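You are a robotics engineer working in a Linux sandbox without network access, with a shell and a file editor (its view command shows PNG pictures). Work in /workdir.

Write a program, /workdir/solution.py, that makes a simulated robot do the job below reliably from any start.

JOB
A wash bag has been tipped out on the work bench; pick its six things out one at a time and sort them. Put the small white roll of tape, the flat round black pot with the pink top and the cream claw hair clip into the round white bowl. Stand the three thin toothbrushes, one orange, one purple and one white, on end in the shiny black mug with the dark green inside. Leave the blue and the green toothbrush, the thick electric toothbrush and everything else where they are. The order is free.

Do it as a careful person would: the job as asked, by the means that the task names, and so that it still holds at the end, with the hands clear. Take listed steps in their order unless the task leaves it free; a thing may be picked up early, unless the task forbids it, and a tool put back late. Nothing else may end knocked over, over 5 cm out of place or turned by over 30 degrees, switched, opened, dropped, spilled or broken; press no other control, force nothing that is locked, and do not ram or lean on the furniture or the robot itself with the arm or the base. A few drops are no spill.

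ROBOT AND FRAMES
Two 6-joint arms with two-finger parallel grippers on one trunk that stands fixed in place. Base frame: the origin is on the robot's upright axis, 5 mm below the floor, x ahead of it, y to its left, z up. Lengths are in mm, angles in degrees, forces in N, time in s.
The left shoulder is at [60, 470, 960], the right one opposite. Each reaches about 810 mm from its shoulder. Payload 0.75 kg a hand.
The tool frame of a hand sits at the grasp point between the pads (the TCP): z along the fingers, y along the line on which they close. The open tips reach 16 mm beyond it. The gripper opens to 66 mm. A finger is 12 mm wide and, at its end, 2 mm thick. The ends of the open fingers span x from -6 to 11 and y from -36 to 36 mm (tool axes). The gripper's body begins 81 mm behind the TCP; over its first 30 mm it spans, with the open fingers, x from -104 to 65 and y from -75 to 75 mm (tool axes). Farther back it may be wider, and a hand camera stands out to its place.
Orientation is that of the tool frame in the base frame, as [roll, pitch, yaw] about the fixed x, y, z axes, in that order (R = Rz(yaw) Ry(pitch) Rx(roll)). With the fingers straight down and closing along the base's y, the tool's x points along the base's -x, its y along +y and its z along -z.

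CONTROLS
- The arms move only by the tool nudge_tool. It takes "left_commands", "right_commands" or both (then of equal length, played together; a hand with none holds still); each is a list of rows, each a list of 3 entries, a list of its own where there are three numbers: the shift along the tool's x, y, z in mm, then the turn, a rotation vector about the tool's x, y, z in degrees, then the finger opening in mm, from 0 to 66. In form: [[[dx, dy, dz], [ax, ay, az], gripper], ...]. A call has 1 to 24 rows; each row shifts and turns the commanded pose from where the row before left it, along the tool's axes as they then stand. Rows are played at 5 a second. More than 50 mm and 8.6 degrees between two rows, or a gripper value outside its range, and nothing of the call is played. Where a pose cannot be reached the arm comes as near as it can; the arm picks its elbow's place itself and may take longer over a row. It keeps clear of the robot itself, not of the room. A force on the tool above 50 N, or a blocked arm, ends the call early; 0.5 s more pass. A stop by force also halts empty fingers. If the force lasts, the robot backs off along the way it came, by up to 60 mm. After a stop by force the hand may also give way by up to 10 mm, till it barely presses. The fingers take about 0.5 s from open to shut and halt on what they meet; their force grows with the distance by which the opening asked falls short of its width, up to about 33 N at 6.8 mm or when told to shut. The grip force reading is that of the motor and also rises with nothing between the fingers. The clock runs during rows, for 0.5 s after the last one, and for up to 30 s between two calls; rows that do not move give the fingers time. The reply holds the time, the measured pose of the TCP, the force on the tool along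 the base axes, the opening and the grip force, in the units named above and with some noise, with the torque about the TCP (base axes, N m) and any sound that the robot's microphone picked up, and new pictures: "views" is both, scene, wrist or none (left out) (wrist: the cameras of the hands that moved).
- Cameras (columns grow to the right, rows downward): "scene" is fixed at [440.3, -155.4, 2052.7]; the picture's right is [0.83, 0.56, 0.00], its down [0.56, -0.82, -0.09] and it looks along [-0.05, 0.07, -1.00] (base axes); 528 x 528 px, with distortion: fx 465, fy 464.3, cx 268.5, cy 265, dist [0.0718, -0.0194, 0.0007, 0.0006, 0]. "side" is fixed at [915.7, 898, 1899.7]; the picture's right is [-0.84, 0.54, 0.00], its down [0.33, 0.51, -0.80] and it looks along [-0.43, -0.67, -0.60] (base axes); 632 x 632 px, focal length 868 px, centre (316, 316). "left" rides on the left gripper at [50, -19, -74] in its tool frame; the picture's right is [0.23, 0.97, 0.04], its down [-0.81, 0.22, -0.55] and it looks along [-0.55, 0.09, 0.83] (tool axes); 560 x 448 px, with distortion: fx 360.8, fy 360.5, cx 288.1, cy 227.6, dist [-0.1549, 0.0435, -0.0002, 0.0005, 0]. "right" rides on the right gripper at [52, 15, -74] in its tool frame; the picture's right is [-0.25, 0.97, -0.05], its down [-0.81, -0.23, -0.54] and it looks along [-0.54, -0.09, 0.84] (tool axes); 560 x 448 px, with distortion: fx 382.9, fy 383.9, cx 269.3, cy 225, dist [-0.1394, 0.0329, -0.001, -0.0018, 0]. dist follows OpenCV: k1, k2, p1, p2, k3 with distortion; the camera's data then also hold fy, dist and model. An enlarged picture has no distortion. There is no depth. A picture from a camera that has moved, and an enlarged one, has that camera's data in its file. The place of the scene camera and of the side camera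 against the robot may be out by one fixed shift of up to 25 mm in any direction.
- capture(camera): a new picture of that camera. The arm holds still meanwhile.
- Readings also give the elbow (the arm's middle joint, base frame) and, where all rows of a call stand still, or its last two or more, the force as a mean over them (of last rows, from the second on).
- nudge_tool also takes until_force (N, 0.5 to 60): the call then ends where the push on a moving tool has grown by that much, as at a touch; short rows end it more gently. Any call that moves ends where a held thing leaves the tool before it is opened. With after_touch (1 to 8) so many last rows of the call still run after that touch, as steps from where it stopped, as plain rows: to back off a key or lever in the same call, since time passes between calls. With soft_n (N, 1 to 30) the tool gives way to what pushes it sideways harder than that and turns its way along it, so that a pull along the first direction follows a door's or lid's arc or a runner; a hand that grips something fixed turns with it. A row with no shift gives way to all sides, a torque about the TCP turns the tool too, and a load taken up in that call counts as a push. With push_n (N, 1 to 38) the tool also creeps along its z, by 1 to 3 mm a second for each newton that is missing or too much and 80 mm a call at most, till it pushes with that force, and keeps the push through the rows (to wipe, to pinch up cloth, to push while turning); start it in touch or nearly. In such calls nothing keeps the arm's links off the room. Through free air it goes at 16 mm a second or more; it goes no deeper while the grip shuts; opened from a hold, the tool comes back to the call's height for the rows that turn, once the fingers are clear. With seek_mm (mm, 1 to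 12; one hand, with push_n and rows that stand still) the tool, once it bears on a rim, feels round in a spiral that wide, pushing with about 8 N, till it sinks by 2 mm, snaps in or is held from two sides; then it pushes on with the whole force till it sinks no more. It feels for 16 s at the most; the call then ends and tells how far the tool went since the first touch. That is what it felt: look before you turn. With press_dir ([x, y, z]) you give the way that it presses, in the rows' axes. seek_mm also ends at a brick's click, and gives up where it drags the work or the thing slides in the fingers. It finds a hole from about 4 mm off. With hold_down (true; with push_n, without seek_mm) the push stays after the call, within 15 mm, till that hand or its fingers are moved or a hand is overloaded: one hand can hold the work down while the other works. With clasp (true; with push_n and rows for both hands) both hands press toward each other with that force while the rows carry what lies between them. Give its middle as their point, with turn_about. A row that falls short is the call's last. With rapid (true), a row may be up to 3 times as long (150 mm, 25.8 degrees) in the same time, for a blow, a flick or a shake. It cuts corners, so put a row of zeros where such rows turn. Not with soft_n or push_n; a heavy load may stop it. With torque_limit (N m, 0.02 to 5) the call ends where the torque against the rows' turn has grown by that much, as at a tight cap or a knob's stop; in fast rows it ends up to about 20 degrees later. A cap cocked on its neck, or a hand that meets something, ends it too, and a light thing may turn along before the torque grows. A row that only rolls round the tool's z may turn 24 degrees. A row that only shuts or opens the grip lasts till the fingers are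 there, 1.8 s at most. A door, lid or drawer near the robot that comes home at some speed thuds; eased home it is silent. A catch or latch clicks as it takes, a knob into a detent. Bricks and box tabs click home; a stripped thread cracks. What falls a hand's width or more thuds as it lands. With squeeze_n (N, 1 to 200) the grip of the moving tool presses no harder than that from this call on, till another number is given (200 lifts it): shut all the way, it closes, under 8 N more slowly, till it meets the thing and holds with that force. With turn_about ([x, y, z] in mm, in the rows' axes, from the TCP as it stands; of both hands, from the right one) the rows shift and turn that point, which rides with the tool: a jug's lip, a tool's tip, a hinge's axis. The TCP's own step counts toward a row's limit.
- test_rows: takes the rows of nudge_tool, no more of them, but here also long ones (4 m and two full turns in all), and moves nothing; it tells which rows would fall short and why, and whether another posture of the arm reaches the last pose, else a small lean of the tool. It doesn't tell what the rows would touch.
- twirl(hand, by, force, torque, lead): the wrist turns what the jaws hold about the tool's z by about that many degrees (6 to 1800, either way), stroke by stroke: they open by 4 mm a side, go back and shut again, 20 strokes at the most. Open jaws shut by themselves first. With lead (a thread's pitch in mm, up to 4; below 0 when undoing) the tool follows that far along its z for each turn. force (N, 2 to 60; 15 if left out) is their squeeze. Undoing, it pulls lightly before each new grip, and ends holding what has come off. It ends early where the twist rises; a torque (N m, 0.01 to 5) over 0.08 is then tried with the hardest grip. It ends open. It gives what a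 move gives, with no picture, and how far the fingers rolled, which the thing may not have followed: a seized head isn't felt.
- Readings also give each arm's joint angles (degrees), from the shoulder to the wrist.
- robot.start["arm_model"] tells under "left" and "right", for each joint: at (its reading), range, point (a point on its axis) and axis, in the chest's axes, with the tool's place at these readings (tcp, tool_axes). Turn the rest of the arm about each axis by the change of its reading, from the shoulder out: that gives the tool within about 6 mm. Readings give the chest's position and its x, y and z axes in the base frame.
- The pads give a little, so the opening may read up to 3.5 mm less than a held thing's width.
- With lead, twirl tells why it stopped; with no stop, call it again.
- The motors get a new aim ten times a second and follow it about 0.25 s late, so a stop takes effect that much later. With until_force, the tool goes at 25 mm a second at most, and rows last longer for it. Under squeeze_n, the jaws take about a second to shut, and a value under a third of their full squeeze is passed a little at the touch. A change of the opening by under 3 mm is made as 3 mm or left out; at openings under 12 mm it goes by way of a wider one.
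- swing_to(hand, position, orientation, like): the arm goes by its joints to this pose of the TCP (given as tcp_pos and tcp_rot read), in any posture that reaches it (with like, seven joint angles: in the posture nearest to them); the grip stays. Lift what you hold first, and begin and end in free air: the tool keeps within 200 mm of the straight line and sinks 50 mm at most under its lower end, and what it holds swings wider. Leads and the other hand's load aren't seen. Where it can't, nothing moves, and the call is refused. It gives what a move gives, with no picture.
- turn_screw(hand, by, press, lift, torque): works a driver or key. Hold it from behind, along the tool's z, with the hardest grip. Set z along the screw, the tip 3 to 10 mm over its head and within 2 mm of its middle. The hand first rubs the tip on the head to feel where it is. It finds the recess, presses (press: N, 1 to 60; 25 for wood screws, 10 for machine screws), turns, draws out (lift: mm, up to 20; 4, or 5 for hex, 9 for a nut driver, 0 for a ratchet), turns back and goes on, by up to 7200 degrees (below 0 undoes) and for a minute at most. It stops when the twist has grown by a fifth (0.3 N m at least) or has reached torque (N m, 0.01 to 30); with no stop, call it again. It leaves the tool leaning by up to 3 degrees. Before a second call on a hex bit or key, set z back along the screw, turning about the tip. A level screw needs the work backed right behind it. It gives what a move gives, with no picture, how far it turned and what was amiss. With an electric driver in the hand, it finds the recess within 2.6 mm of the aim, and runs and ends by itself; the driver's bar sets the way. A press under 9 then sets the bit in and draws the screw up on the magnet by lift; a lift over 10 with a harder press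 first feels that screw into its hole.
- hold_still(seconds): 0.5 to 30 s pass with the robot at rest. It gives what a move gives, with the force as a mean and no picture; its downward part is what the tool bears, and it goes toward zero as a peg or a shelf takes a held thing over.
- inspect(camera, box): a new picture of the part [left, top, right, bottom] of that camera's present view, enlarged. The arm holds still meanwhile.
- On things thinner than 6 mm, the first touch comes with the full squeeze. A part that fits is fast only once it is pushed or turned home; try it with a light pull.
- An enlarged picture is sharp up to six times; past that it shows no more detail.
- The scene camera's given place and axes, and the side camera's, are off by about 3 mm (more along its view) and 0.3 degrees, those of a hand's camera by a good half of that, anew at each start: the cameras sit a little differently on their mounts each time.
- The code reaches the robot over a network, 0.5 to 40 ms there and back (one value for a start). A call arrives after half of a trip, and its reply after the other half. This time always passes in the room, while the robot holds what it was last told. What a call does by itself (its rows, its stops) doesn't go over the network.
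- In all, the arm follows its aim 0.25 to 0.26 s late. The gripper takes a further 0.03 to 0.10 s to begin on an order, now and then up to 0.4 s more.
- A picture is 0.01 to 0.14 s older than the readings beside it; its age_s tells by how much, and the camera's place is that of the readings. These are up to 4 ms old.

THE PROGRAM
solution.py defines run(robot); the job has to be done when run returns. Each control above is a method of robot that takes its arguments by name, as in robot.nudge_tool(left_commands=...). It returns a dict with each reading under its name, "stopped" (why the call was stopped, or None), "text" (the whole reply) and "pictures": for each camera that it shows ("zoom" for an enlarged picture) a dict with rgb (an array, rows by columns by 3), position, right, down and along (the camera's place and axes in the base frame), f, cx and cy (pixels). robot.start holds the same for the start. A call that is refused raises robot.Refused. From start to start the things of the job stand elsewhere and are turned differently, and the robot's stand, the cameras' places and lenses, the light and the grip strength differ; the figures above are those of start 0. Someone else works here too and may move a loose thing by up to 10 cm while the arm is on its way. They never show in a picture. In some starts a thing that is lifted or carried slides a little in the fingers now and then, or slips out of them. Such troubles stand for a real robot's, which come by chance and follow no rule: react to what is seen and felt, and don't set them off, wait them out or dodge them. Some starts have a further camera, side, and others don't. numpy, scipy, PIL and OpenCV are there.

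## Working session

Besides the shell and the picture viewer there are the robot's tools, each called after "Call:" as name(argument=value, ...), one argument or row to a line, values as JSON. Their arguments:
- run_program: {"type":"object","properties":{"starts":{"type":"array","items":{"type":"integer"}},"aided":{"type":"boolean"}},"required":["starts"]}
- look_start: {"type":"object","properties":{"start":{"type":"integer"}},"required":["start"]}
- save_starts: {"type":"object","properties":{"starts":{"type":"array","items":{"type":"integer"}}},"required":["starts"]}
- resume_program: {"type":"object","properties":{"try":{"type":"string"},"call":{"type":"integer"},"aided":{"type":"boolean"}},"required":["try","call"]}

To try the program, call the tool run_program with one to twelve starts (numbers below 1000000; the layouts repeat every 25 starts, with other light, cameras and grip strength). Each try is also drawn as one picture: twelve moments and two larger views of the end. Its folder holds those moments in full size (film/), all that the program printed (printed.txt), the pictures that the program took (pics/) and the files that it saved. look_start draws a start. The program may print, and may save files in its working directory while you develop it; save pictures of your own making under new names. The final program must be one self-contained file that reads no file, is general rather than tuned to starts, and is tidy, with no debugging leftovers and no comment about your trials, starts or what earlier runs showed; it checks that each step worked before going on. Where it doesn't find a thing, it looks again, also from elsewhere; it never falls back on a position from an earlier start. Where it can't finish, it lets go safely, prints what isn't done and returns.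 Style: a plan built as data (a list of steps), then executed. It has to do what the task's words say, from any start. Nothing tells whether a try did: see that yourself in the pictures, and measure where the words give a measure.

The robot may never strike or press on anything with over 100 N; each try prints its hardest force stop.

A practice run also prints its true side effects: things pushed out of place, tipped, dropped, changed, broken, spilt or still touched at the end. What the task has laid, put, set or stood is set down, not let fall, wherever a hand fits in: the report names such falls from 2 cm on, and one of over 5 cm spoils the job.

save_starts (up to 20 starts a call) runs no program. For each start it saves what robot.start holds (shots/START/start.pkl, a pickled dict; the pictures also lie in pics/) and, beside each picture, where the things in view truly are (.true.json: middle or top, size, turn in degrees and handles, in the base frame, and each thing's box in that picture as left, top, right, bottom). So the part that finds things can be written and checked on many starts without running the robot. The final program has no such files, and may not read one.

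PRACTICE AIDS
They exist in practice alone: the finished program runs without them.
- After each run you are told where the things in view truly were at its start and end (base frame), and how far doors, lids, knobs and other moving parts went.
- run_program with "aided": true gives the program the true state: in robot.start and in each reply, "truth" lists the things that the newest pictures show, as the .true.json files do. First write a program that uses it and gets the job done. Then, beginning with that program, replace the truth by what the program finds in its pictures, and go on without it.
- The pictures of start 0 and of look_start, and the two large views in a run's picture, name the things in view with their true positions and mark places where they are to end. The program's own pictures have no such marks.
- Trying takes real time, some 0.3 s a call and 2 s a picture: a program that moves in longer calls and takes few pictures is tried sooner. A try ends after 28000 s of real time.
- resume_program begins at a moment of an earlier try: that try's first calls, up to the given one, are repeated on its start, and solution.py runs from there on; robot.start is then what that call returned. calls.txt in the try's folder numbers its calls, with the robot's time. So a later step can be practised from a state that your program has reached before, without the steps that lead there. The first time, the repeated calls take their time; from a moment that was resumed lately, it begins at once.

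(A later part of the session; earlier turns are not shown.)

View /workdir/pics/m0.png

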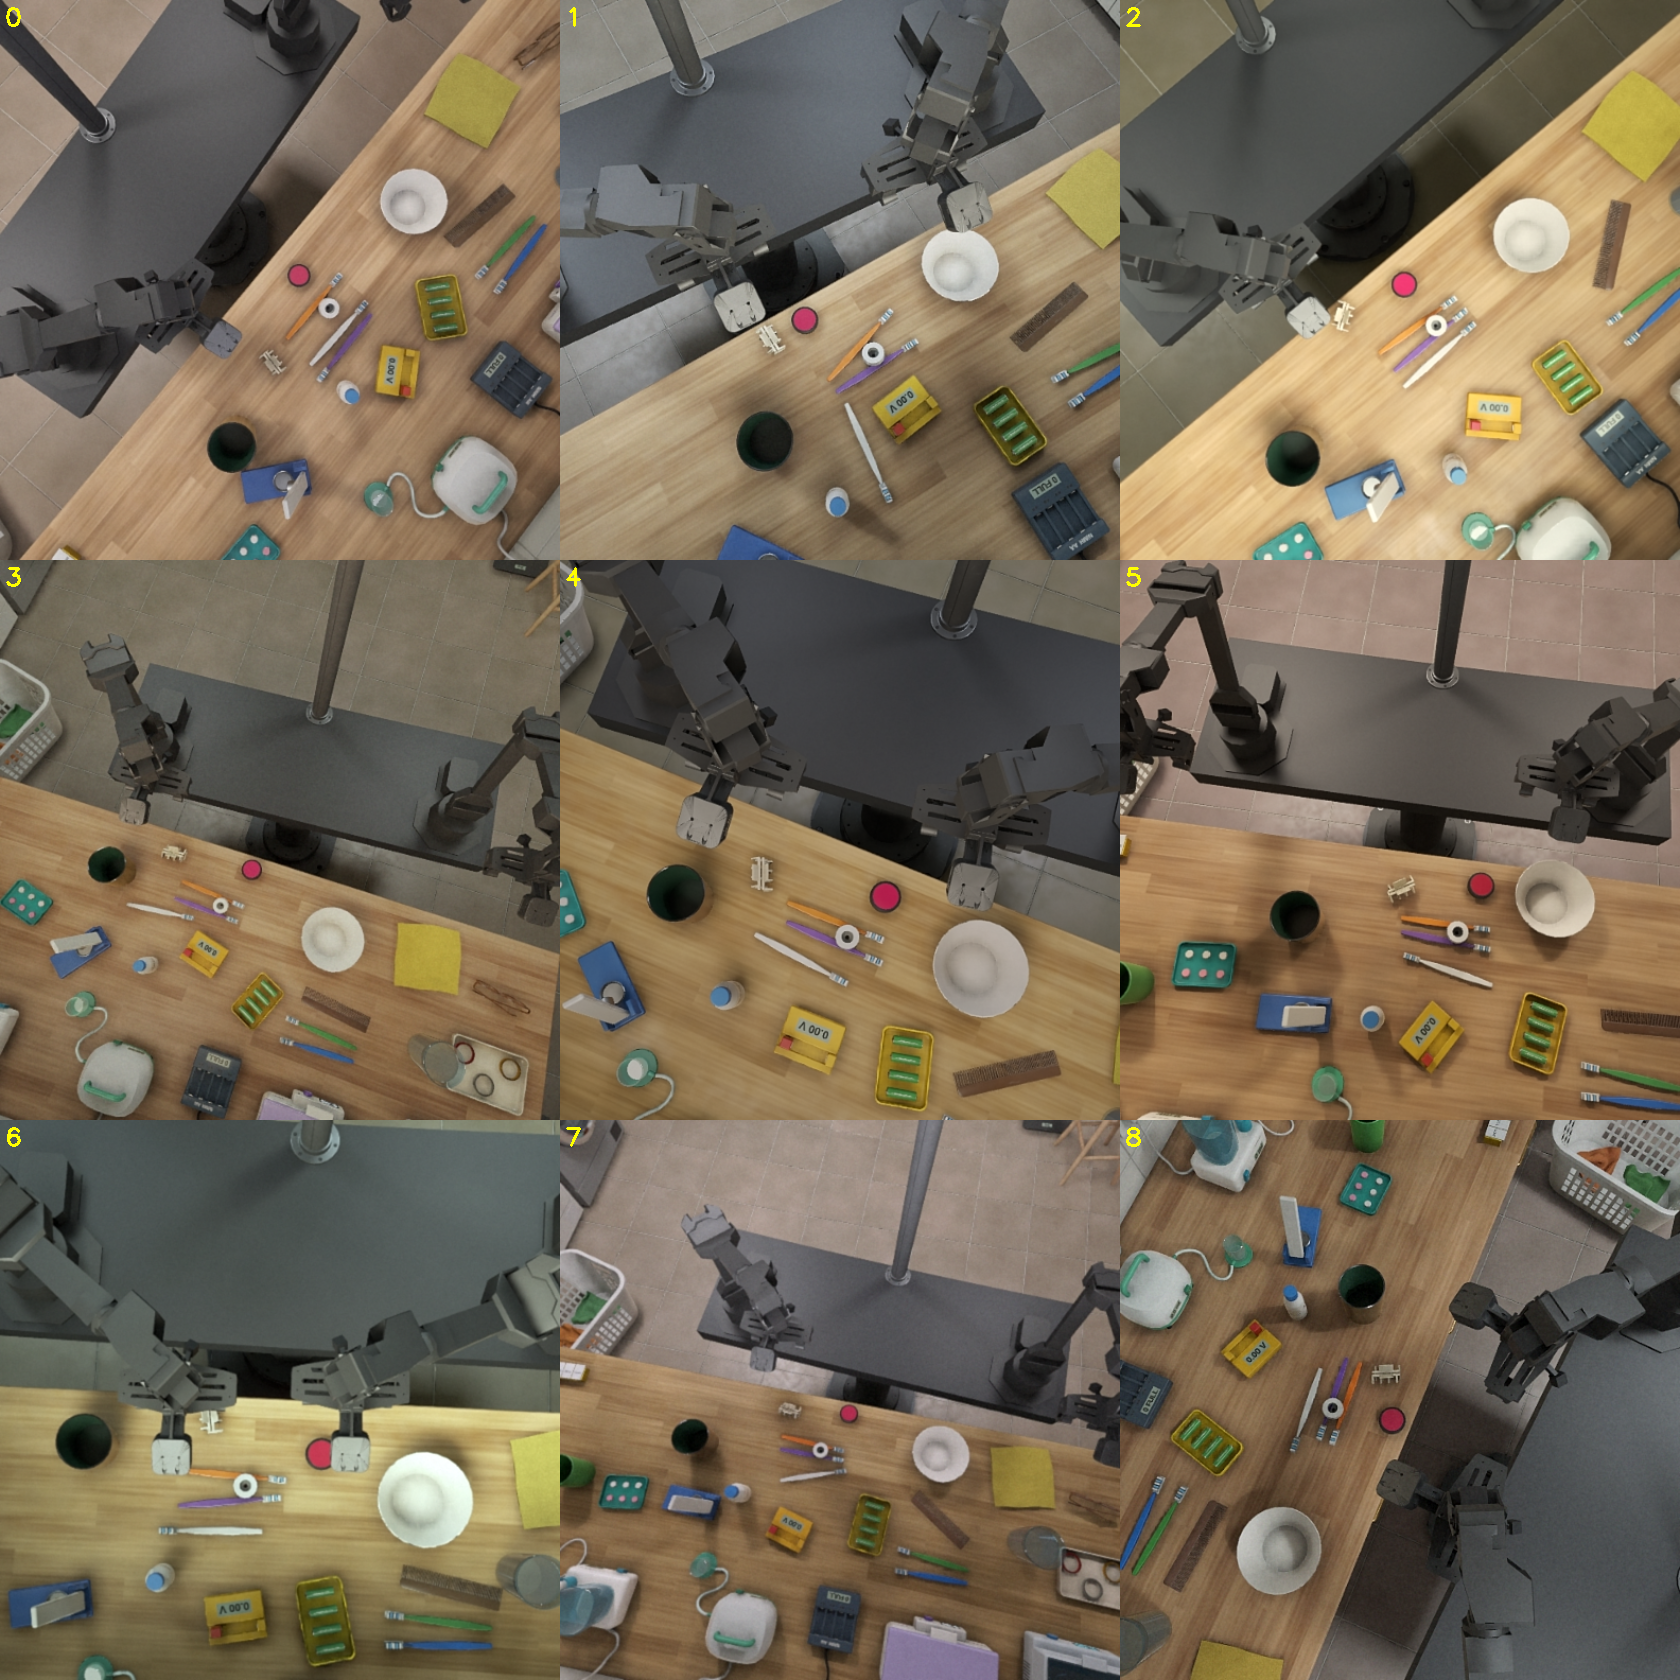

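View /workdir/pics/m9.png

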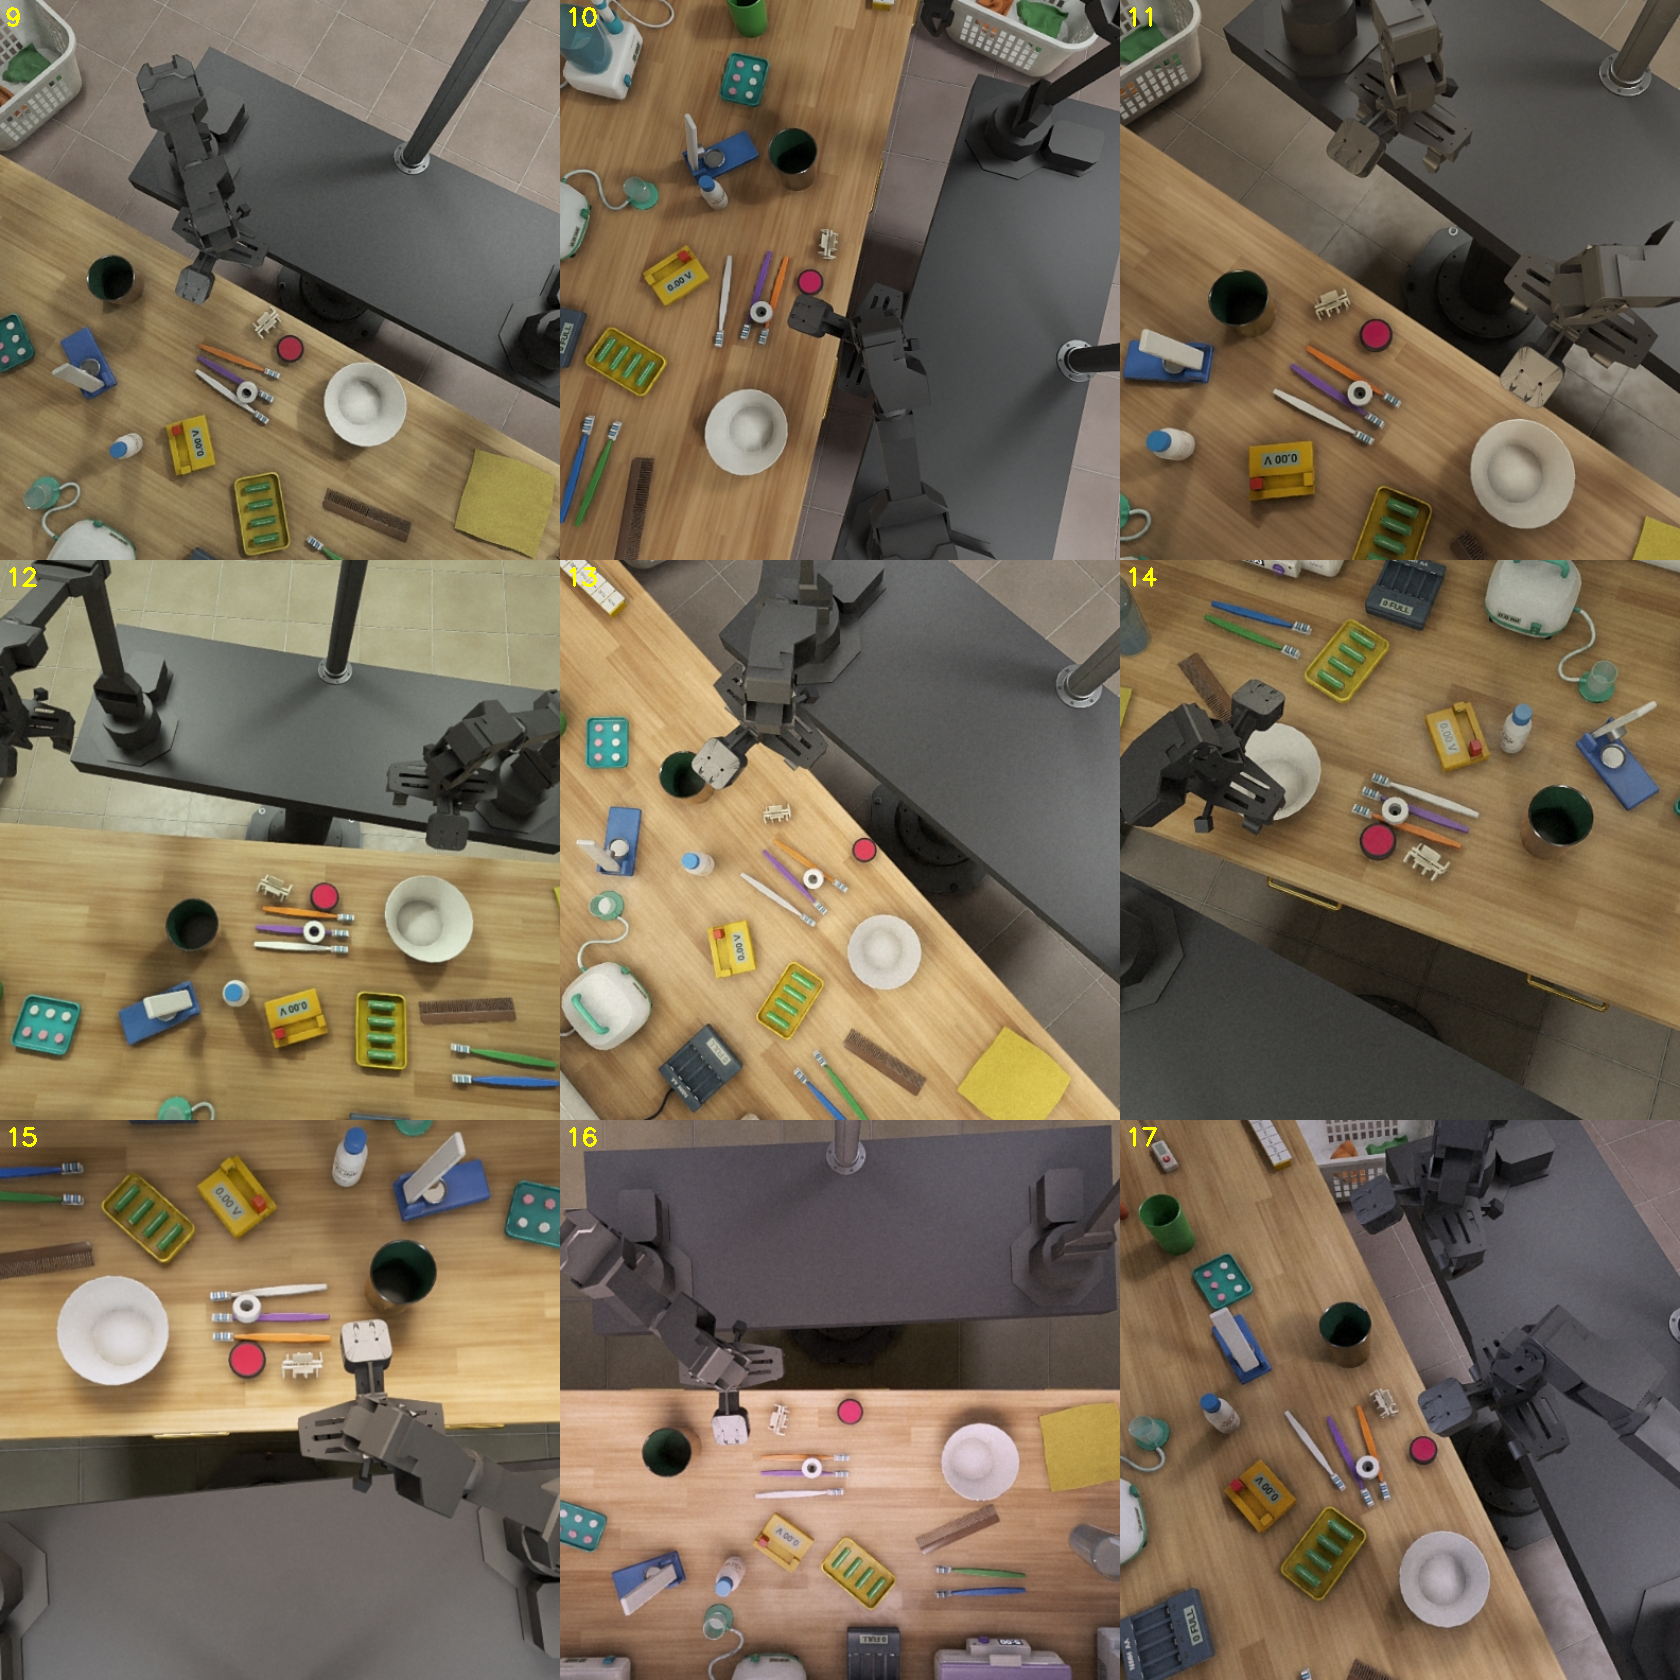

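View /workdir/pics/m18.png

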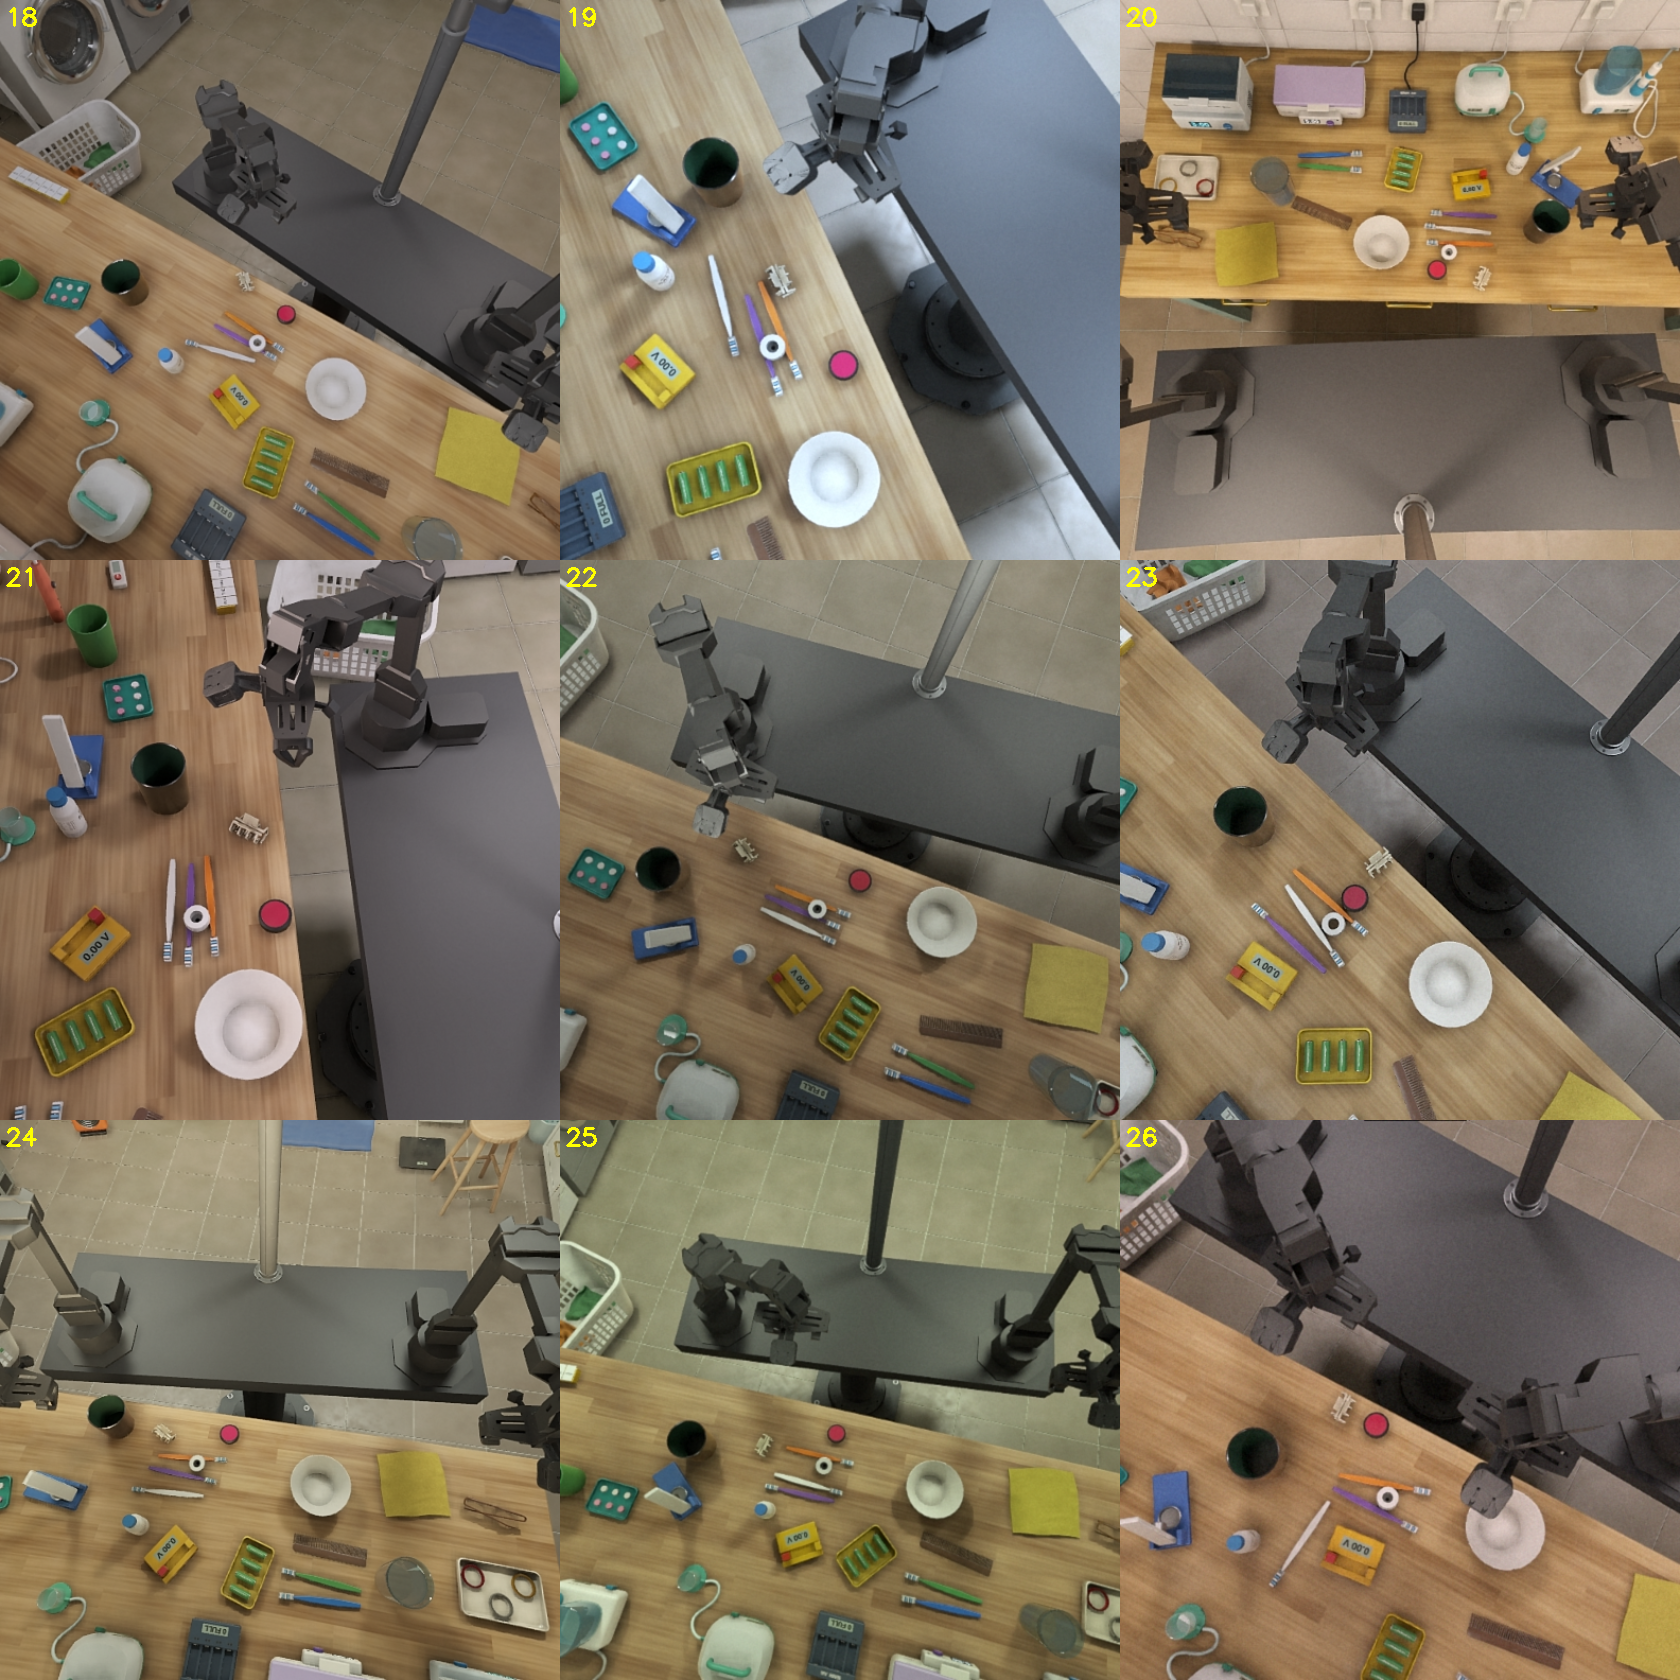

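```bash
cd /workdir; cat > /tmp/a.py <<'E'
import pickle, numpy as np, json, glob
for i in range(27):
    d=pickle.load(open(f'shots/{i}/start.pkl','rb'))
    T={}
    for f in glob.glob(f'shots/{i}/pics/*.true.json'):
        for t in json.load(open(f))['things']:
            T[(t['name'],tuple(t['centre']))]=t
    s=f'{i} '
    for n,a in [('tape roll','T'),('gel pot','P'),('hair clip','C'),('washing bowl','B'),('tooth mug','M'),('toothbrush','b')]:
        for k,t in T.items():
            if k[0]==n:
                c=t['centre']
                s+=f"{a}({c[0]:.0f},{c[1]:.0f},{c[2]:.0f}"
                if a in 'Cb': s+=f" y{t['yaw']:.0f}"
                if t['tilt']: s+=f" t{t['tilt']}"
                s+=') '
    print(s)
import collections
S=collections.defaultdict(list)
for i in range(40):
    for f in glob.glob(f'shots/{i}/pics/*.true.json'):
        for t in json.load(open(f))['things']:
            if 'size' in t: S[t['name']].append(t['size']+t['foot_top_z'])
for k,v in S.items(): print(k,np.min(v,0),np.max(v,0))
for i in range(40):
    d=pickle.load(open(f'shots/{i}/start.pkl','rb'))
    p=d['pictures']['scene']
    print(i,'side' in d['pictures'],p['position'],p['f'],d['left_tcp_pos'],d['right_tcp_pos'])
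E
python3 /tmp/a.py
```

```text
0 T(516,-63,925 t13) P(418,-39,920) C(477,-240,930 y162) B(537,234,941) M(502,-413,964) b(566,-97,919 y82) b(595,-116,919 y-95) b(486,-77,919 y84) 
1 T(454,71,830 t14) P(344,-12,825) C(348,-78,835 y7) B(384,279,845) M(504,-154,865) b(594,-14,824 y-2) b(475,68,824 y95) b(428,59,824 y111) 
2 T(535,-143,922) P(431,-134,913) C(401,-265,924 y-57) B(527,112,934) M(536,-502,957) b(584,-176,912 y90) b(550,-169,912 y88) b(510,-169,912 y84) 
3 T(495,-125,909 t15) P(377,-69,905) C(382,-295,916 y91) B(507,187,928) M(475,-427,947) b(552,-282,903 y92) b(518,-162,903 y84) b(470,-157,903 y82) 
4 T(435,-23,849) P(349,20,842) C(375,-202,852 y-162) B(422,193,864) M(452,-303,881) b(492,-89,840 y79) b(449,-42,840 y84) b(414,-51,840 y85) 
5 T(494,108,923) P(383,149,914) C(424,-20,926 y-58) B(400,295,938) M(519,-221,958) b(573,97,913 y-100) b(513,86,913 y87) b(478,82,913 y91) 
6 T(425,-84,851) P(362,43,844) C(307,-147,855 y10) B(428,214,866) M(371,-348,883) b(505,-139,842 y-87) b(454,-110,842 y98) b(409,-103,842 y88) 
7 T(470,-87,904) P(341,-36,895) C(371,-209,906 y88) B(398,242,918) M(530,-423,938) b(542,-88,894 y113) b(487,-109,894 y94) b(455,-116,894 y91) 
8 T(534,38,840) P(421,3,832) C(478,-77,843 y-149) B(484,309,853) M(587,-181,871) b(580,63,830 y102) b(546,19,830 y101) b(518,14,830 y100) 
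9 T(494,-82,921 t21) P(368,-44,915) C(339,-123,927 y162) B(398,143,939) M(420,-441,957) b(518,-109,913 y83) b(482,-120,913 y89) b(444,-132,913 y97) 
10 T(469,118,933) P(394,27,925) C(378,-64,935 y102) B(412,343,947) M(501,-201,968) b(553,117,923 y103) b(493,85,923 y93) b(455,85,923 y93) 
11 T(507,13,817) P(422,-29,810) C(427,-119,820 y153) B(445,261,831) M(523,-204,848) b(568,-9,808 y104) b(531,-14,808 y98) b(493,-15,808 y99) 
12 T(496,53,920) P(418,63,912) C(414,-42,924 y77) B(434,267,937) M(537,-179,955) b(529,32,910 y97) b(496,29,910 y96) b(458,36,910 y94) 
13 T(415,-141,823 t17) P(309,-104,818) C(364,-283,828 y138) B(430,47,837) M(430,-439,857) b(490,-168,817 y97) b(444,-166,817 y87) b(400,-164,817 y97) 
14 T(470,156,923) P(411,157,915) C(409,71,927 y82) B(421,363,939) M(553,-86,957) b(520,125,912 y96) b(490,128,912 y96) b(457,128,912 y97) 
15 T(472,-10,924 t20) P(389,-3,918) C(364,-90,930 y86) B(447,196,942) M(485,-249,960) b(499,-48,915 y90) b(456,-47,915 y85) b(423,-46,915 y84) 
16 T(497,-105,926) P(380,-18,917) C(388,-178,929 y163) B(492,242,940) M(442,-387,960) b(553,-136,916 y91) b(510,-122,916 y87) b(476,-119,916 y87) 
17 T(438,44,836) P(339,46,828) C(378,-57,838 y-85) B(386,251,848) M(396,-186,868) b(515,-21,827 y108) b(464,17,827 y97) b(421,16,827 y88) 
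18 T(454,-17,911) P(342,-6,902) C(338,-159,913 y-122) B(434,210,923) M(542,-391,946) b(528,-86,901 y-69) b(468,-49,901 y98) b(431,-47,901 y93) 
19 T(505,-97,856) P(419,-15,847) C(435,-190,857 y85) B(519,129,867) M(446,-394,887) b(542,-204,846 y76) b(517,-112,846 y80) b(481,-120,846 y83) 
20 T(400,-121,834 t12) P(354,-88,830) C(324,-206,840 y152) B(421,53,850) M(456,-361,870) b(463,-149,829 y81) b(504,-167,829 y84) b(424,-152,829 y86) 
21 T(466,-36,912) P(333,-34,904) C(366,-210,915 y146) B(383,155,927) M(521,-298,946) b(513,-64,902 y88) b(479,-52,902 y88) b(443,-66,902 y94) 
22 T(450,-125,917) P(359,-46,909) C(358,-324,920 y53) B(402,150,931) M(459,-481,952) b(498,-158,907 y81) b(465,-157,907 y83) b(435,-141,907 y84) 
23 T(519,-124,917) P(455,-131,917) C(372,-154,928 y175) B(445,109,939) M(496,-384,961) b(547,-151,916 y81) b(598,-167,916 y-87) b(494,-163,916 y94) 
24 T(413,-141,833 t19) P(331,-69,828) C(345,-241,838 y-126) B(455,162,848) M(319,-362,867) b(487,-204,826 y-92) b(442,-175,826 y81) b(398,-156,826 y89) 
25 T(512,-61,925 t14) P(418,-39,920) C(477,-240,930 y162) B(537,234,941) M(502,-413,964) b(566,-97,919 y82) b(595,-116,919 y-95) b(486,-77,919 y84) 
26 T(447,78,829 t12) P(344,-12,825) C(348,-78,835 y7) B(384,279,845) M(504,-154,865) b(594,-14,824 y-2) b(476,68,824 y95) b(428,59,824 y111) 
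tape roll [ 38.  38.  15. 808. 824.] [ 46.  46.  18. 925. 942.]
washing bowl [134. 134.  55. 801. 860.] [171. 171.  70. 915. 978.]
gel pot [ 48.  48.  16. 801. 819.] [ 62.  62.  21. 915. 934.]
hair clip [ 51.  25.  36. 801. 840.] [ 65.  32.  46. 915. 956.]
toothbrush [171.  13.  14. 801. 815.] [194.  15.  16. 915. 931.]
tooth mug [ 87.  87.  93. 801. 894.] [  99.   99.  106.  915. 1021.]
saline bottle cap [ 24.  24.  14. 901. 915.] [  30.   30.   18. 1007. 1024.]
folded glasses [130.  47.  39. 810. 849.] [145.  52.  43. 911. 954.]
saline bottle [ 37.  37.  95. 810. 912.] [  46.   46.  119.  911. 1018.]
battery tester [ 94.  76.  28. 817. 846.] [103.  83.  31. 895. 926.]
comb [162.  37.   4. 801. 805.] [184.  42.   4. 908. 912.]
rechargeable battery [ 47.  13.  13. 805. 818.] [ 53.  15.  15. 908. 923.]
battery tray [ 84. 114.  14. 801. 816.] [ 84. 126.  15. 833. 848.]
morning pill organiser [196.  40.  20. 902. 922.] [203.  41.  21. 915. 936.]
tablet [ 15.  15.   5. 823. 828.] [ 17.  17.   6. 919. 925.]
water jug [ 90.  90. 114. 821. 936.] [  97.   97.  127.  908. 1033.]
scarf ring [ 43.  44.   8. 814. 821.] [ 48.  49.   8. 898. 906.]
pill crusher [ 61. 134.  40. 819. 859.] [ 62. 135.  41. 839. 880.]
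0 True [ 440.3 -155.4 2052.7] 465.0 [300.3, 470.3, 1157.8] [285.6, -210.7, 1203.5]
1 True [ 539.9  -65.8 1804.9] 508.9 [303.9, 183.5, 1119.7] [277.9, -83.5, 1097.1]
2 True [ 488.7 -209.8 2104.5] 544.5 [300.5, 470.3, 1194.5] [308.9, -282.9, 1197.7]
3 True [ 587.5   38.2 2040.9] 376.1 [300.3, 470.3, 1182.0] [310.4, -281.4, 1185.6]
4 True [ 489.7  -38.7 1849.5] 539.7 [279.1, 81.2, 1115.4] [294.7, -196.8, 1145.7]
5 True [ 655.     2.8 1968.9] 454.6 [286.2, 209.0, 1197.7] [300.2, -469.3, 1156.9]
6 True [ 437.   -59.2 2213.1] 734.1 [286.6, 48.7, 1117.1] [309.4, -173.1, 1117.8]
7 True [ 609.    33.  2029.7] 362.7 [300.3, 470.3, 1172.6] [283.9, -211.8, 1175.9]
8 True [ 338.3  190.1 1855.5] 497.0 [260.3, 130.0, 1105.0] [274.5, -93.4, 1104.1]
9 True [ 456.6  -46.5 2075.2] 487.0 [300.7, 469.4, 1196.4] [284.9, -211.1, 1196.8]
10 True [ 272.2  192.5 2011.5] 488.0 [253.4, 142.7, 1205.9] [300.3, -470.6, 1157.9]
11 True [ 582.2  142.7 1785.7] 593.3 [317.0, 158.9, 1080.1] [268.3, -111.1, 1080.0]
12 True [ 6.3760e+02 -1.0000e+00  1.9428e+03] 459.7 [303.7, 183.3, 1194.2] [300.1, -469.7, 1157.6]
13 True [ 420.1  -78.8 1973.3] 557.1 [300.5, 469.6, 1157.7] [303.8, -287.7, 1178.8]
14 True [ 152.7  -13.8 2001.6] 629.1 [300.2, 291.8, 1197.3] [300.3, -469.7, 1158.1]
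15 True [ 255.2  -29.4 1994.1] 616.6 [300.7, 470.1, 1196.9] [255.1, -139.0, 1199.5]
16 True [ 331.8  -55.3 2054.1] 486.2 [300.7, 470.6, 1196.6] [294.0, -198.4, 1199.3]
17 True [ 446.1  276.7 1759.7] 517.0 [267.4, 114.2, 1101.4] [262.2, -124.4, 1139.3]
18 True [ 647.8  210.6 1998.9] 394.8 [300.4, 469.6, 1181.6] [258.4, -132.7, 1184.6]
19 True [ 472.8   91.  1960.8] 628.1 [396.4, 470.9, 1116.1] [291.4, -202.1, 1122.0]
20 True [  91.3   27.9 1944.8] 411.0 [396.0, 471.0, 1098.7] [372.0, -380.5, 1103.9]
21 True [ 342.1  397.6 1961.6] 611.0 [300.3, 470.3, 1157.8] [296.2, -195.7, 1184.0]
22 True [ 468.9 -104.4 2094.6] 464.1 [300.6, 469.8, 1188.6] [275.3, -315.9, 1191.8]
23 True [ 513.8   46.  2053.6] 541.5 [300.1, 469.7, 1157.5] [306.2, -285.4, 1202.2]
24 True [ 674.    49.9 1848.8] 382.6 [395.9, 469.3, 1096.7] [386.2, -418.2, 1101.5]
25 True [ 660.     7.1 2035.5] 374.4 [300.2, 470.5, 1157.4] [256.0, -138.1, 1203.3]
26 True [ 461.4  116.4 1828.2] 499.5 [304.5, 181.8, 1098.4] [264.6, -119.6, 1097.5]
27 True [ 657.4  195.8 2055.1] 405.2 [300.6, 470.3, 1194.5] [301.3, -290.3, 1197.6]
28 True [ 586.1  126.  2032.5] 395.1 [300.5, 470.4, 1182.6] [309.2, -282.4, 1185.8]
29 True [ 517.    -9.  1843.8] 554.5 [286.1, 51.5, 1115.2] [260.4, -127.7, 1136.5]
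30 True [ 369.  -216.7 1997.1] 580.9 [259.4, 130.1, 1197.2] [300.2, -469.3, 1157.2]
31 True [ 446.5   -6.3 1857.7] 545.1 [285.9, 53.9, 1117.0] [303.8, -182.3, 1117.8]
32 True [ 680.9   68.4 2004.1] 365.5 [300.3, 470.6, 1173.0] [271.0, -228.8, 1176.3]
33 True [ 576.5    9.8 1850.3] 533.5 [313.0, 166.9, 1105.1] [265.4, -117.3, 1104.4]
34 True [ 397.2  306.6 2025.5] 562.2 [300.8, 469.6, 1196.1] [286.8, -208.6, 1196.6]
35 True [ 383.5  253.9 1998. ] 518.7 [300.9, 188.8, 1207.2] [300.4, -470.7, 1157.9]
36 True [ 682.6  315.5 2093.6] 698.5 [317.0, 158.7, 1080.1] [265.0, -117.7, 1080.0]
37 True [ 527.9  110.9 2012.6] 519.1 [279.8, 217.4, 1194.5] [300.1, -469.9, 1157.9]
38 True [ 486.6  -54.4 1972.2] 554.8 [397.0, 469.5, 1108.2] [315.9, -273.8, 1112.9]
39 True [ 691.    28.7 1976.1] 421.8 [276.2, 222.5, 1196.5] [300.2, -469.9, 1158.2]
```

```bash
mkdir -p /workdir/dev; cd /workdir; cat > dev/exp_base.py <<'E'
import time, pickle
import numpy as np, cv2
from scipy.spatial.transform import Rotation as Rot
SH={'left':np.array([60.,470,960]),'right':np.array([60.,-470,960])}
def pose(r,h):
    return np.array(r[h+'_tcp_pos'],float), Rot.from_euler('xyz',r[h+'_tcp_rot'],degrees=True).as_matrix()
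def down(az,tilt=0,roll=0):
    """tool x at azimuth az, z down; tilt>0 lifts +x side"""
    R=Rot.from_euler('z',az,degrees=True).as_matrix()@np.diag([1.,-1,-1])
    return R@Rot.from_euler('y',tilt,degrees=True).as_matrix()@Rot.from_euler('x',roll,degrees=True).as_matrix()
def rows(p0,R0,p1,R1,op,step=40,ang=8):
    rv=Rot.from_matrix(R0.T@R1).as_rotvec(degrees=True)
    n=int(max(1,np.ceil(np.linalg.norm(p1-p0)/step),np.ceil(np.linalg.norm(rv)/ang)))
    out=[]
    for i in range(n):
        R=R0@Rot.from_rotvec(rv*i/n,degrees=True).as_matrix()
        out.append([(R.T@(p1-p0)/n).tolist(),(rv/n).tolist(),op])
    return out
class X:
    def __init__(s,robot):
        s.r=robot; s.last=robot.start; s.log=[('start',None,robot.start)]
        s.cmd={h:pose(robot.start,h) for h in SH}
    def go(s,h,p,R,op=66,pic=False,step=40,**kw):
        p=np.array(p,float)
        rs=rows(*s.cmd[h],p,R,op,step)
        t=time.time()
        for i in range(0,len(rs),24):
            s.last=s.r.nudge_tool(**{h+'_commands':rs[i:i+24]},**kw)
        s.cmd[h]=(p,R)
        q,Q=pose(s.last,h)
        print(h,'cmd',p.round(0),'err',(q-p).round(1),Rot.from_matrix(Q@R.T).as_rotvec(degrees=True).round(1),'F',s.last[h+'_force'],'q',np.round(s.last[h+'_joint angles']).astype(int).tolist(),s.last['stopped'],'t',s.last['clock'],round(time.time()-t,1))
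        s.log.append(('go',(h,p,R),s.last))
        if pic: s.cap(h)
    def cap(s,h):
        r=s.r.capture(camera=h); s.log.append(('cap',h,r)); return r
    def zoom(s,c,box):
        r=s.r.inspect(camera=c,box=[int(b) for b in box]); s.log.append(('zoom',c,r)); return r
    def save(s): pickle.dump(s.log,open('log.pkl','wb'))
def proj(c,P):
    d=np.atleast_2d(P)-c['position']; z=d@c['along']
    return np.c_[c['cx']+c['f']*(d@c['right'])/z,c['cy']+c['f']*(d@c['down'])/z]
E
cat dev/exp_base.py > solution.py; cat >> solution.py <<'E'
def run(robot):
    x=X(robot)
    tr=robot.start['truth']
    print(type(tr), list(tr)[:2] if isinstance(tr,dict) else tr[:1])
    th=tr['things'] if isinstance(tr,dict) and 'things' in tr else tr
    zb=[t for t in th if t['name']=='gel pot'][0]['foot_top_z'][0]
    try:
        x.go('right',[250,-560,1200],down(180),pic=True)
        x.go('left',[250,560,1200],down(180))
        r=x.cap('scene'); print(r.keys()); print(r['text'][:600]); c=r['pictures']['scene']
        for P,half in [((480,-60,zb),420),((470,-80,zb),170),((470,-330,zb),170),((470,170,zb),170),((500,-80,zb),100)]:
            u=proj(c,P)[0]; k=half*c['f']/np.linalg.norm(c['position']-P)
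            t=time.time()
            r=x.zoom('scene',np.clip([u[0]-k,u[1]-k,u[0]+k,u[1]+k],0,527)); z=r['pictures']['zoom']
            print({a:(b if a!='rgb' else b.shape) for a,b in z.items()},time.time()-t)
        for p,az,tilt in [((380,-250,200),200,0),((380,-150,200),220,0),((420,-150,130),220,0),((420,-150,130),180,0),((420,-150,130),130,0),((420,-150,130),90,0),((420,-150,130),90,20),((420,-150,130),90,-20),((420,-150,70),90,0),((500,-80,130),220,-25),((500,-80,130),60,25),((400,-300,200),180,20),((400,-300,200),270,20),((380,-250,200),200,0)]:
            x.go('right',[p[0],p[1],zb+p[2]],down(az,tilt),pic=True)
        x.go('right',[250,-560,1200],down(180),op=0,pic=True)
        for p,az,tilt in [((380,250,200),160,0),((380,150,200),140,0),((420,100,130),140,0),((420,100,130),180,0),((420,100,130),230,0),((420,100,130),90,0),((420,100,130),90,20),((420,100,130),90,-20),((480,0,130),140,-25),((480,0,130),300,25),((380,250,200),160,0)]:
            x.go('left',[p[0],p[1],zb+p[2]],down(az,tilt),pic=True)
    finally:
        x.save()
E
```

```text
(no output)
```

Call:
run_program(
  starts=[0],
  aided=true,
)

```text
start 0: the program ran to its end; ended at 64 s after 61 calls; force stops 0; side effects: none; picture: runs/003_start0/film.png
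truly, at the start (base frame, mm): tape roll middle [516.0, -63.0, 925.0], turned 78.0 degrees; washing bowl middle [537.0, 234.0, 941.0], turned -5.0 degrees; gel pot middle [418.0, -39.0, 920.0], turned 81.0 degrees; hair clip middle [477.0, -240.0, 930.0], turned 162.0 degrees; toothbrush middle [566.0, -97.0, 919.0], turned 82.0 degrees; tooth mug middle [502.0, -413.0, 964.0], turned -167.0 degrees; toothbrush middle [595.0, -116.0, 919.0], turned -95.0 degrees; toothbrush middle [486.0, -77.0, 919.0], turned 84.0 degrees; cleaning cloth middle [521.0, 527.0, 914.0], its own corners [[613.0, 449.0, 914.0], [599.0, 614.0, 914.0], [434.0, 603.0, 914.0], [448.0, 438.0, 915.0]], 100% lying open; fifth hair clip jaw middle [483.0, -228.0, 930.0], turned to -0.0 degrees (shut 0.0, open 45.0); saline bottle cap middle [649.0, -193.0, 1014.0], turned -41.0 degrees; folded glasses middle [584.0, 710.0, 933.0], turned -105.0 degrees; saline bottle middle [649.0, -193.0, 965.0], turned -41.0 degrees
truly, at the end (base frame, mm): tape roll middle [516.0, -63.0, 925.0], turned 78.0 degrees; washing bowl middle [537.0, 234.0, 941.0], turned -5.0 degrees; gel pot middle [418.0, -39.0, 920.0], turned 81.0 degrees; hair clip middle [477.0, -240.0, 930.0], turned 162.0 degrees; toothbrush middle [566.0, -97.0, 919.0], turned 82.0 degrees; tooth mug middle [502.0, -413.0, 964.0], turned -167.0 degrees; toothbrush middle [595.0, -116.0, 919.0], turned -95.0 degrees; toothbrush middle [486.0, -77.0, 919.0], turned 84.0 degrees; cleaning cloth middle [521.0, 527.0, 914.0], its own corners [[613.0, 449.0, 914.0], [599.0, 614.0, 914.0], [434.0, 603.0, 914.0], [448.0, 438.0, 915.0]], 100% lying open; comb middle [686.0, 308.0, 913.0], turned -104.0 degrees; rechargeable battery middle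 [691.0, 113.0, 923.0], turned -137.0 degrees; second monday morning lid middle [345.0, -813.0, 933.0], turned to -0.0 degrees (shut 0.0, open 115.0); second tuesday morning lid middle [344.0, -841.0, 933.0], turned to -0.0 degrees (shut 0.0, open 115.0); rechargeable battery middle [712.0, 91.0, 923.0], turned -137.0 degrees; dental drawer middle [548.0, 52.0, 772.0], slid to 0.0 (shut 0.0, open 348.0); battery tray middle [723.0, 80.0, 920.0], turned -137.0 degrees
truly, parts that move: fifth hair clip jaw turns from 0 (shut) to 45 (open) degrees: -0 at the start, -0 to -0 on the way, -0 at the end; second monday morning lid turns from 0 (shut) to 115 (open) degrees: -0 at the start, -0 to -0 on the way, -0 at the end; second tuesday morning lid turns from 0 (shut) to 115 (open) degrees: -0 at the start, -0 to -0 on the way, -0 at the end; second wednesday morning lid turns from 0 (shut) to 115 (open) degrees: -0 at the start, -0 to -0 on the way, -0 at the end; second thursday morning lid turns from 0 (shut) to 115 (open) degrees: -0 at the start, -0 to -0 on the way, -0 at the end; pill crusher lever turns from -75 (shut) to 0 (open) degrees: -75 at the start, -75 to -75 on the way, -75 at the end; tablet drawer slides from 0 (shut) to 348 (open) mm: 0 at the start, 0 to 0 on the way, 0 at the end; battery tester slider slides from 0 (shut) to 15 (open) mm: -0 at the start, -0 to -0 on the way, -0 at the end
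4, -13.7] q [47, 40, 0, 35, -15, 119, 131] None t 16.4 1.8
right cmd [ 420. -150.  981.] err [ -0.2   1.6 -14.3] [-1.6  1.4 -0. ] F [19.3, 18.1, 3.2] q [42, 28, 0, 69, 0, 86, 132] None t 17.5 1.4
right cmd [ 500.  -80. 1041.] err [-3.5 -2.4  0. ] [-0.3  0.2 -0.1] F [-19.9, -17.0, -7.4] q [42, 30, 0, 53, -1, 72, 2] None t 21.5 4.6
right cmd [ 500.  -80. 1041.] err [  2.2   2.6 -19.9] [-1.6  1.3  0.6] F [26.4, 22.4, 9.6] q [39, 35, 0, 49, 9, 75, 157] None t 26.2 5.7
right cmd [ 400. -300. 1111.] err [  7.5   3.3 -11.3] [ 0.1  1.  -0.3] F [23.2, 10.4, 8.6] q [22, 20, 0, 57, 10, 122, 26] None t 29.9 4.7
right cmd [ 400. -300. 1111.] err [ 3.   1.9 -8.3] [-0.5  1.1 -0.7] F [18.8, 13.2, 10.5] q [35, 14, 0, 66, -17, 112, -60] None t 32.9 3.6
right cmd [ 380. -250. 1111.] err [ 4.7  1.  -7.9] [-1.   1.3  0.1] F [19.5, 12.2, 11.7] q [34, 9, 0, 71, 0, 102, 14] None t 35.6 3.4
right cmd [ 250. -560. 1200.] err [ 1.6 -0.3 -9.4] [1.3 1.1 0.2] F [1.1, 0.2, -10.8] q [-26, -21, 0, 86, 1, 117, -26] None t 38.0 2.8
left cmd [ 380.  250. 1111.] err [-1.1  3.6 -3. ] [ 0.5  0.5 -0. ] F [-11.9, 7.4, -7.5] q [34, 6, 0, 73, 0, 102, 14] None t 40.3 2.9
left cmd [ 380.  150. 1111.] err [-0.2  1.3 -1.9] [ 0.5 -0.   0.3] F [-14.1, 16.2, -12.5] q [45, 22, 0, 50, 0, 108, 5] None t 41.4 1.5
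left cmd [ 420.  100. 1041.] err [ 0.2  2.9 -1.6] [ 0.9  0.4 -0.1] F [-18.1, 19.9, -8.4] q [46, 37, 0, 39, 0, 105, 5] None t 42.7 1.6
left cmd [ 420.  100. 1041.] err [ 0.5  0.2 -1.1] [ 0.5  0.1 -0.4] F [-19.3, 20.6, -11.7] q [46, 37, 0, 38, 0, 105, 45] None t 44.4 2.4
left cmd [ 420.  100. 1041.] err [ 1.2  0.3 -4.5] [ 0.8  0.1 -0.3] F [5.8, -5.2, 4.5] q [46, 37, 0, 39, 0, 105, 95] None t 46.4 2.8
left cmd [ 420.  100. 1041.] err [ 1.  -0.1 -3.8] [0.6 0.  0.4] F [-14.4, 13.7, -9.1] q [46, 37, 0, 39, 0, 105, -44] None t 50.5 5.4
left cmd [ 420.  100. 1041.] err [ 1.   1.3 -3. ] [-10.9   0.1   0.2] F [-6.3, 7.6, -2.2] q [48, 50, 0, 14, -7, 122, -45] None t 51.4 1.3
left cmd [ 420.  100. 1041.] err [  1.7  -1.3 -18. ] [-8.9  1.2 -0.1] F [17.7, -13.2, 3.2] q [37, 20, 0, 75, 25, 70, -58] None t 53.0 2.2
left cmd [ 480.    0. 1041.] err [-1.2  4.2 15.2] [-10.7   0.1  -0.2] F [-18.7, 20.4, -9.6] q [47, 36, 0, 43, 4, 68, 8] None t 55.0 2.4
left cmd [ 480.    0. 1041.] err [ 1.3 -0.1 -7.6] [-8.8  1.3 -0.3] F [24.2, -23.3, 8.4] q [44, 40, 0, 41, 14, 70, 163] None t 59.7 5.9
left cmd [ 380.  250. 1111.] err [  1.4   8.7 -40.9] [-10.4   1.2   0.3] F [13.6, -8.0, 6.2] q [28, 2, 0, 86, 10, 88, 8] None t 63.9 5.0
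```

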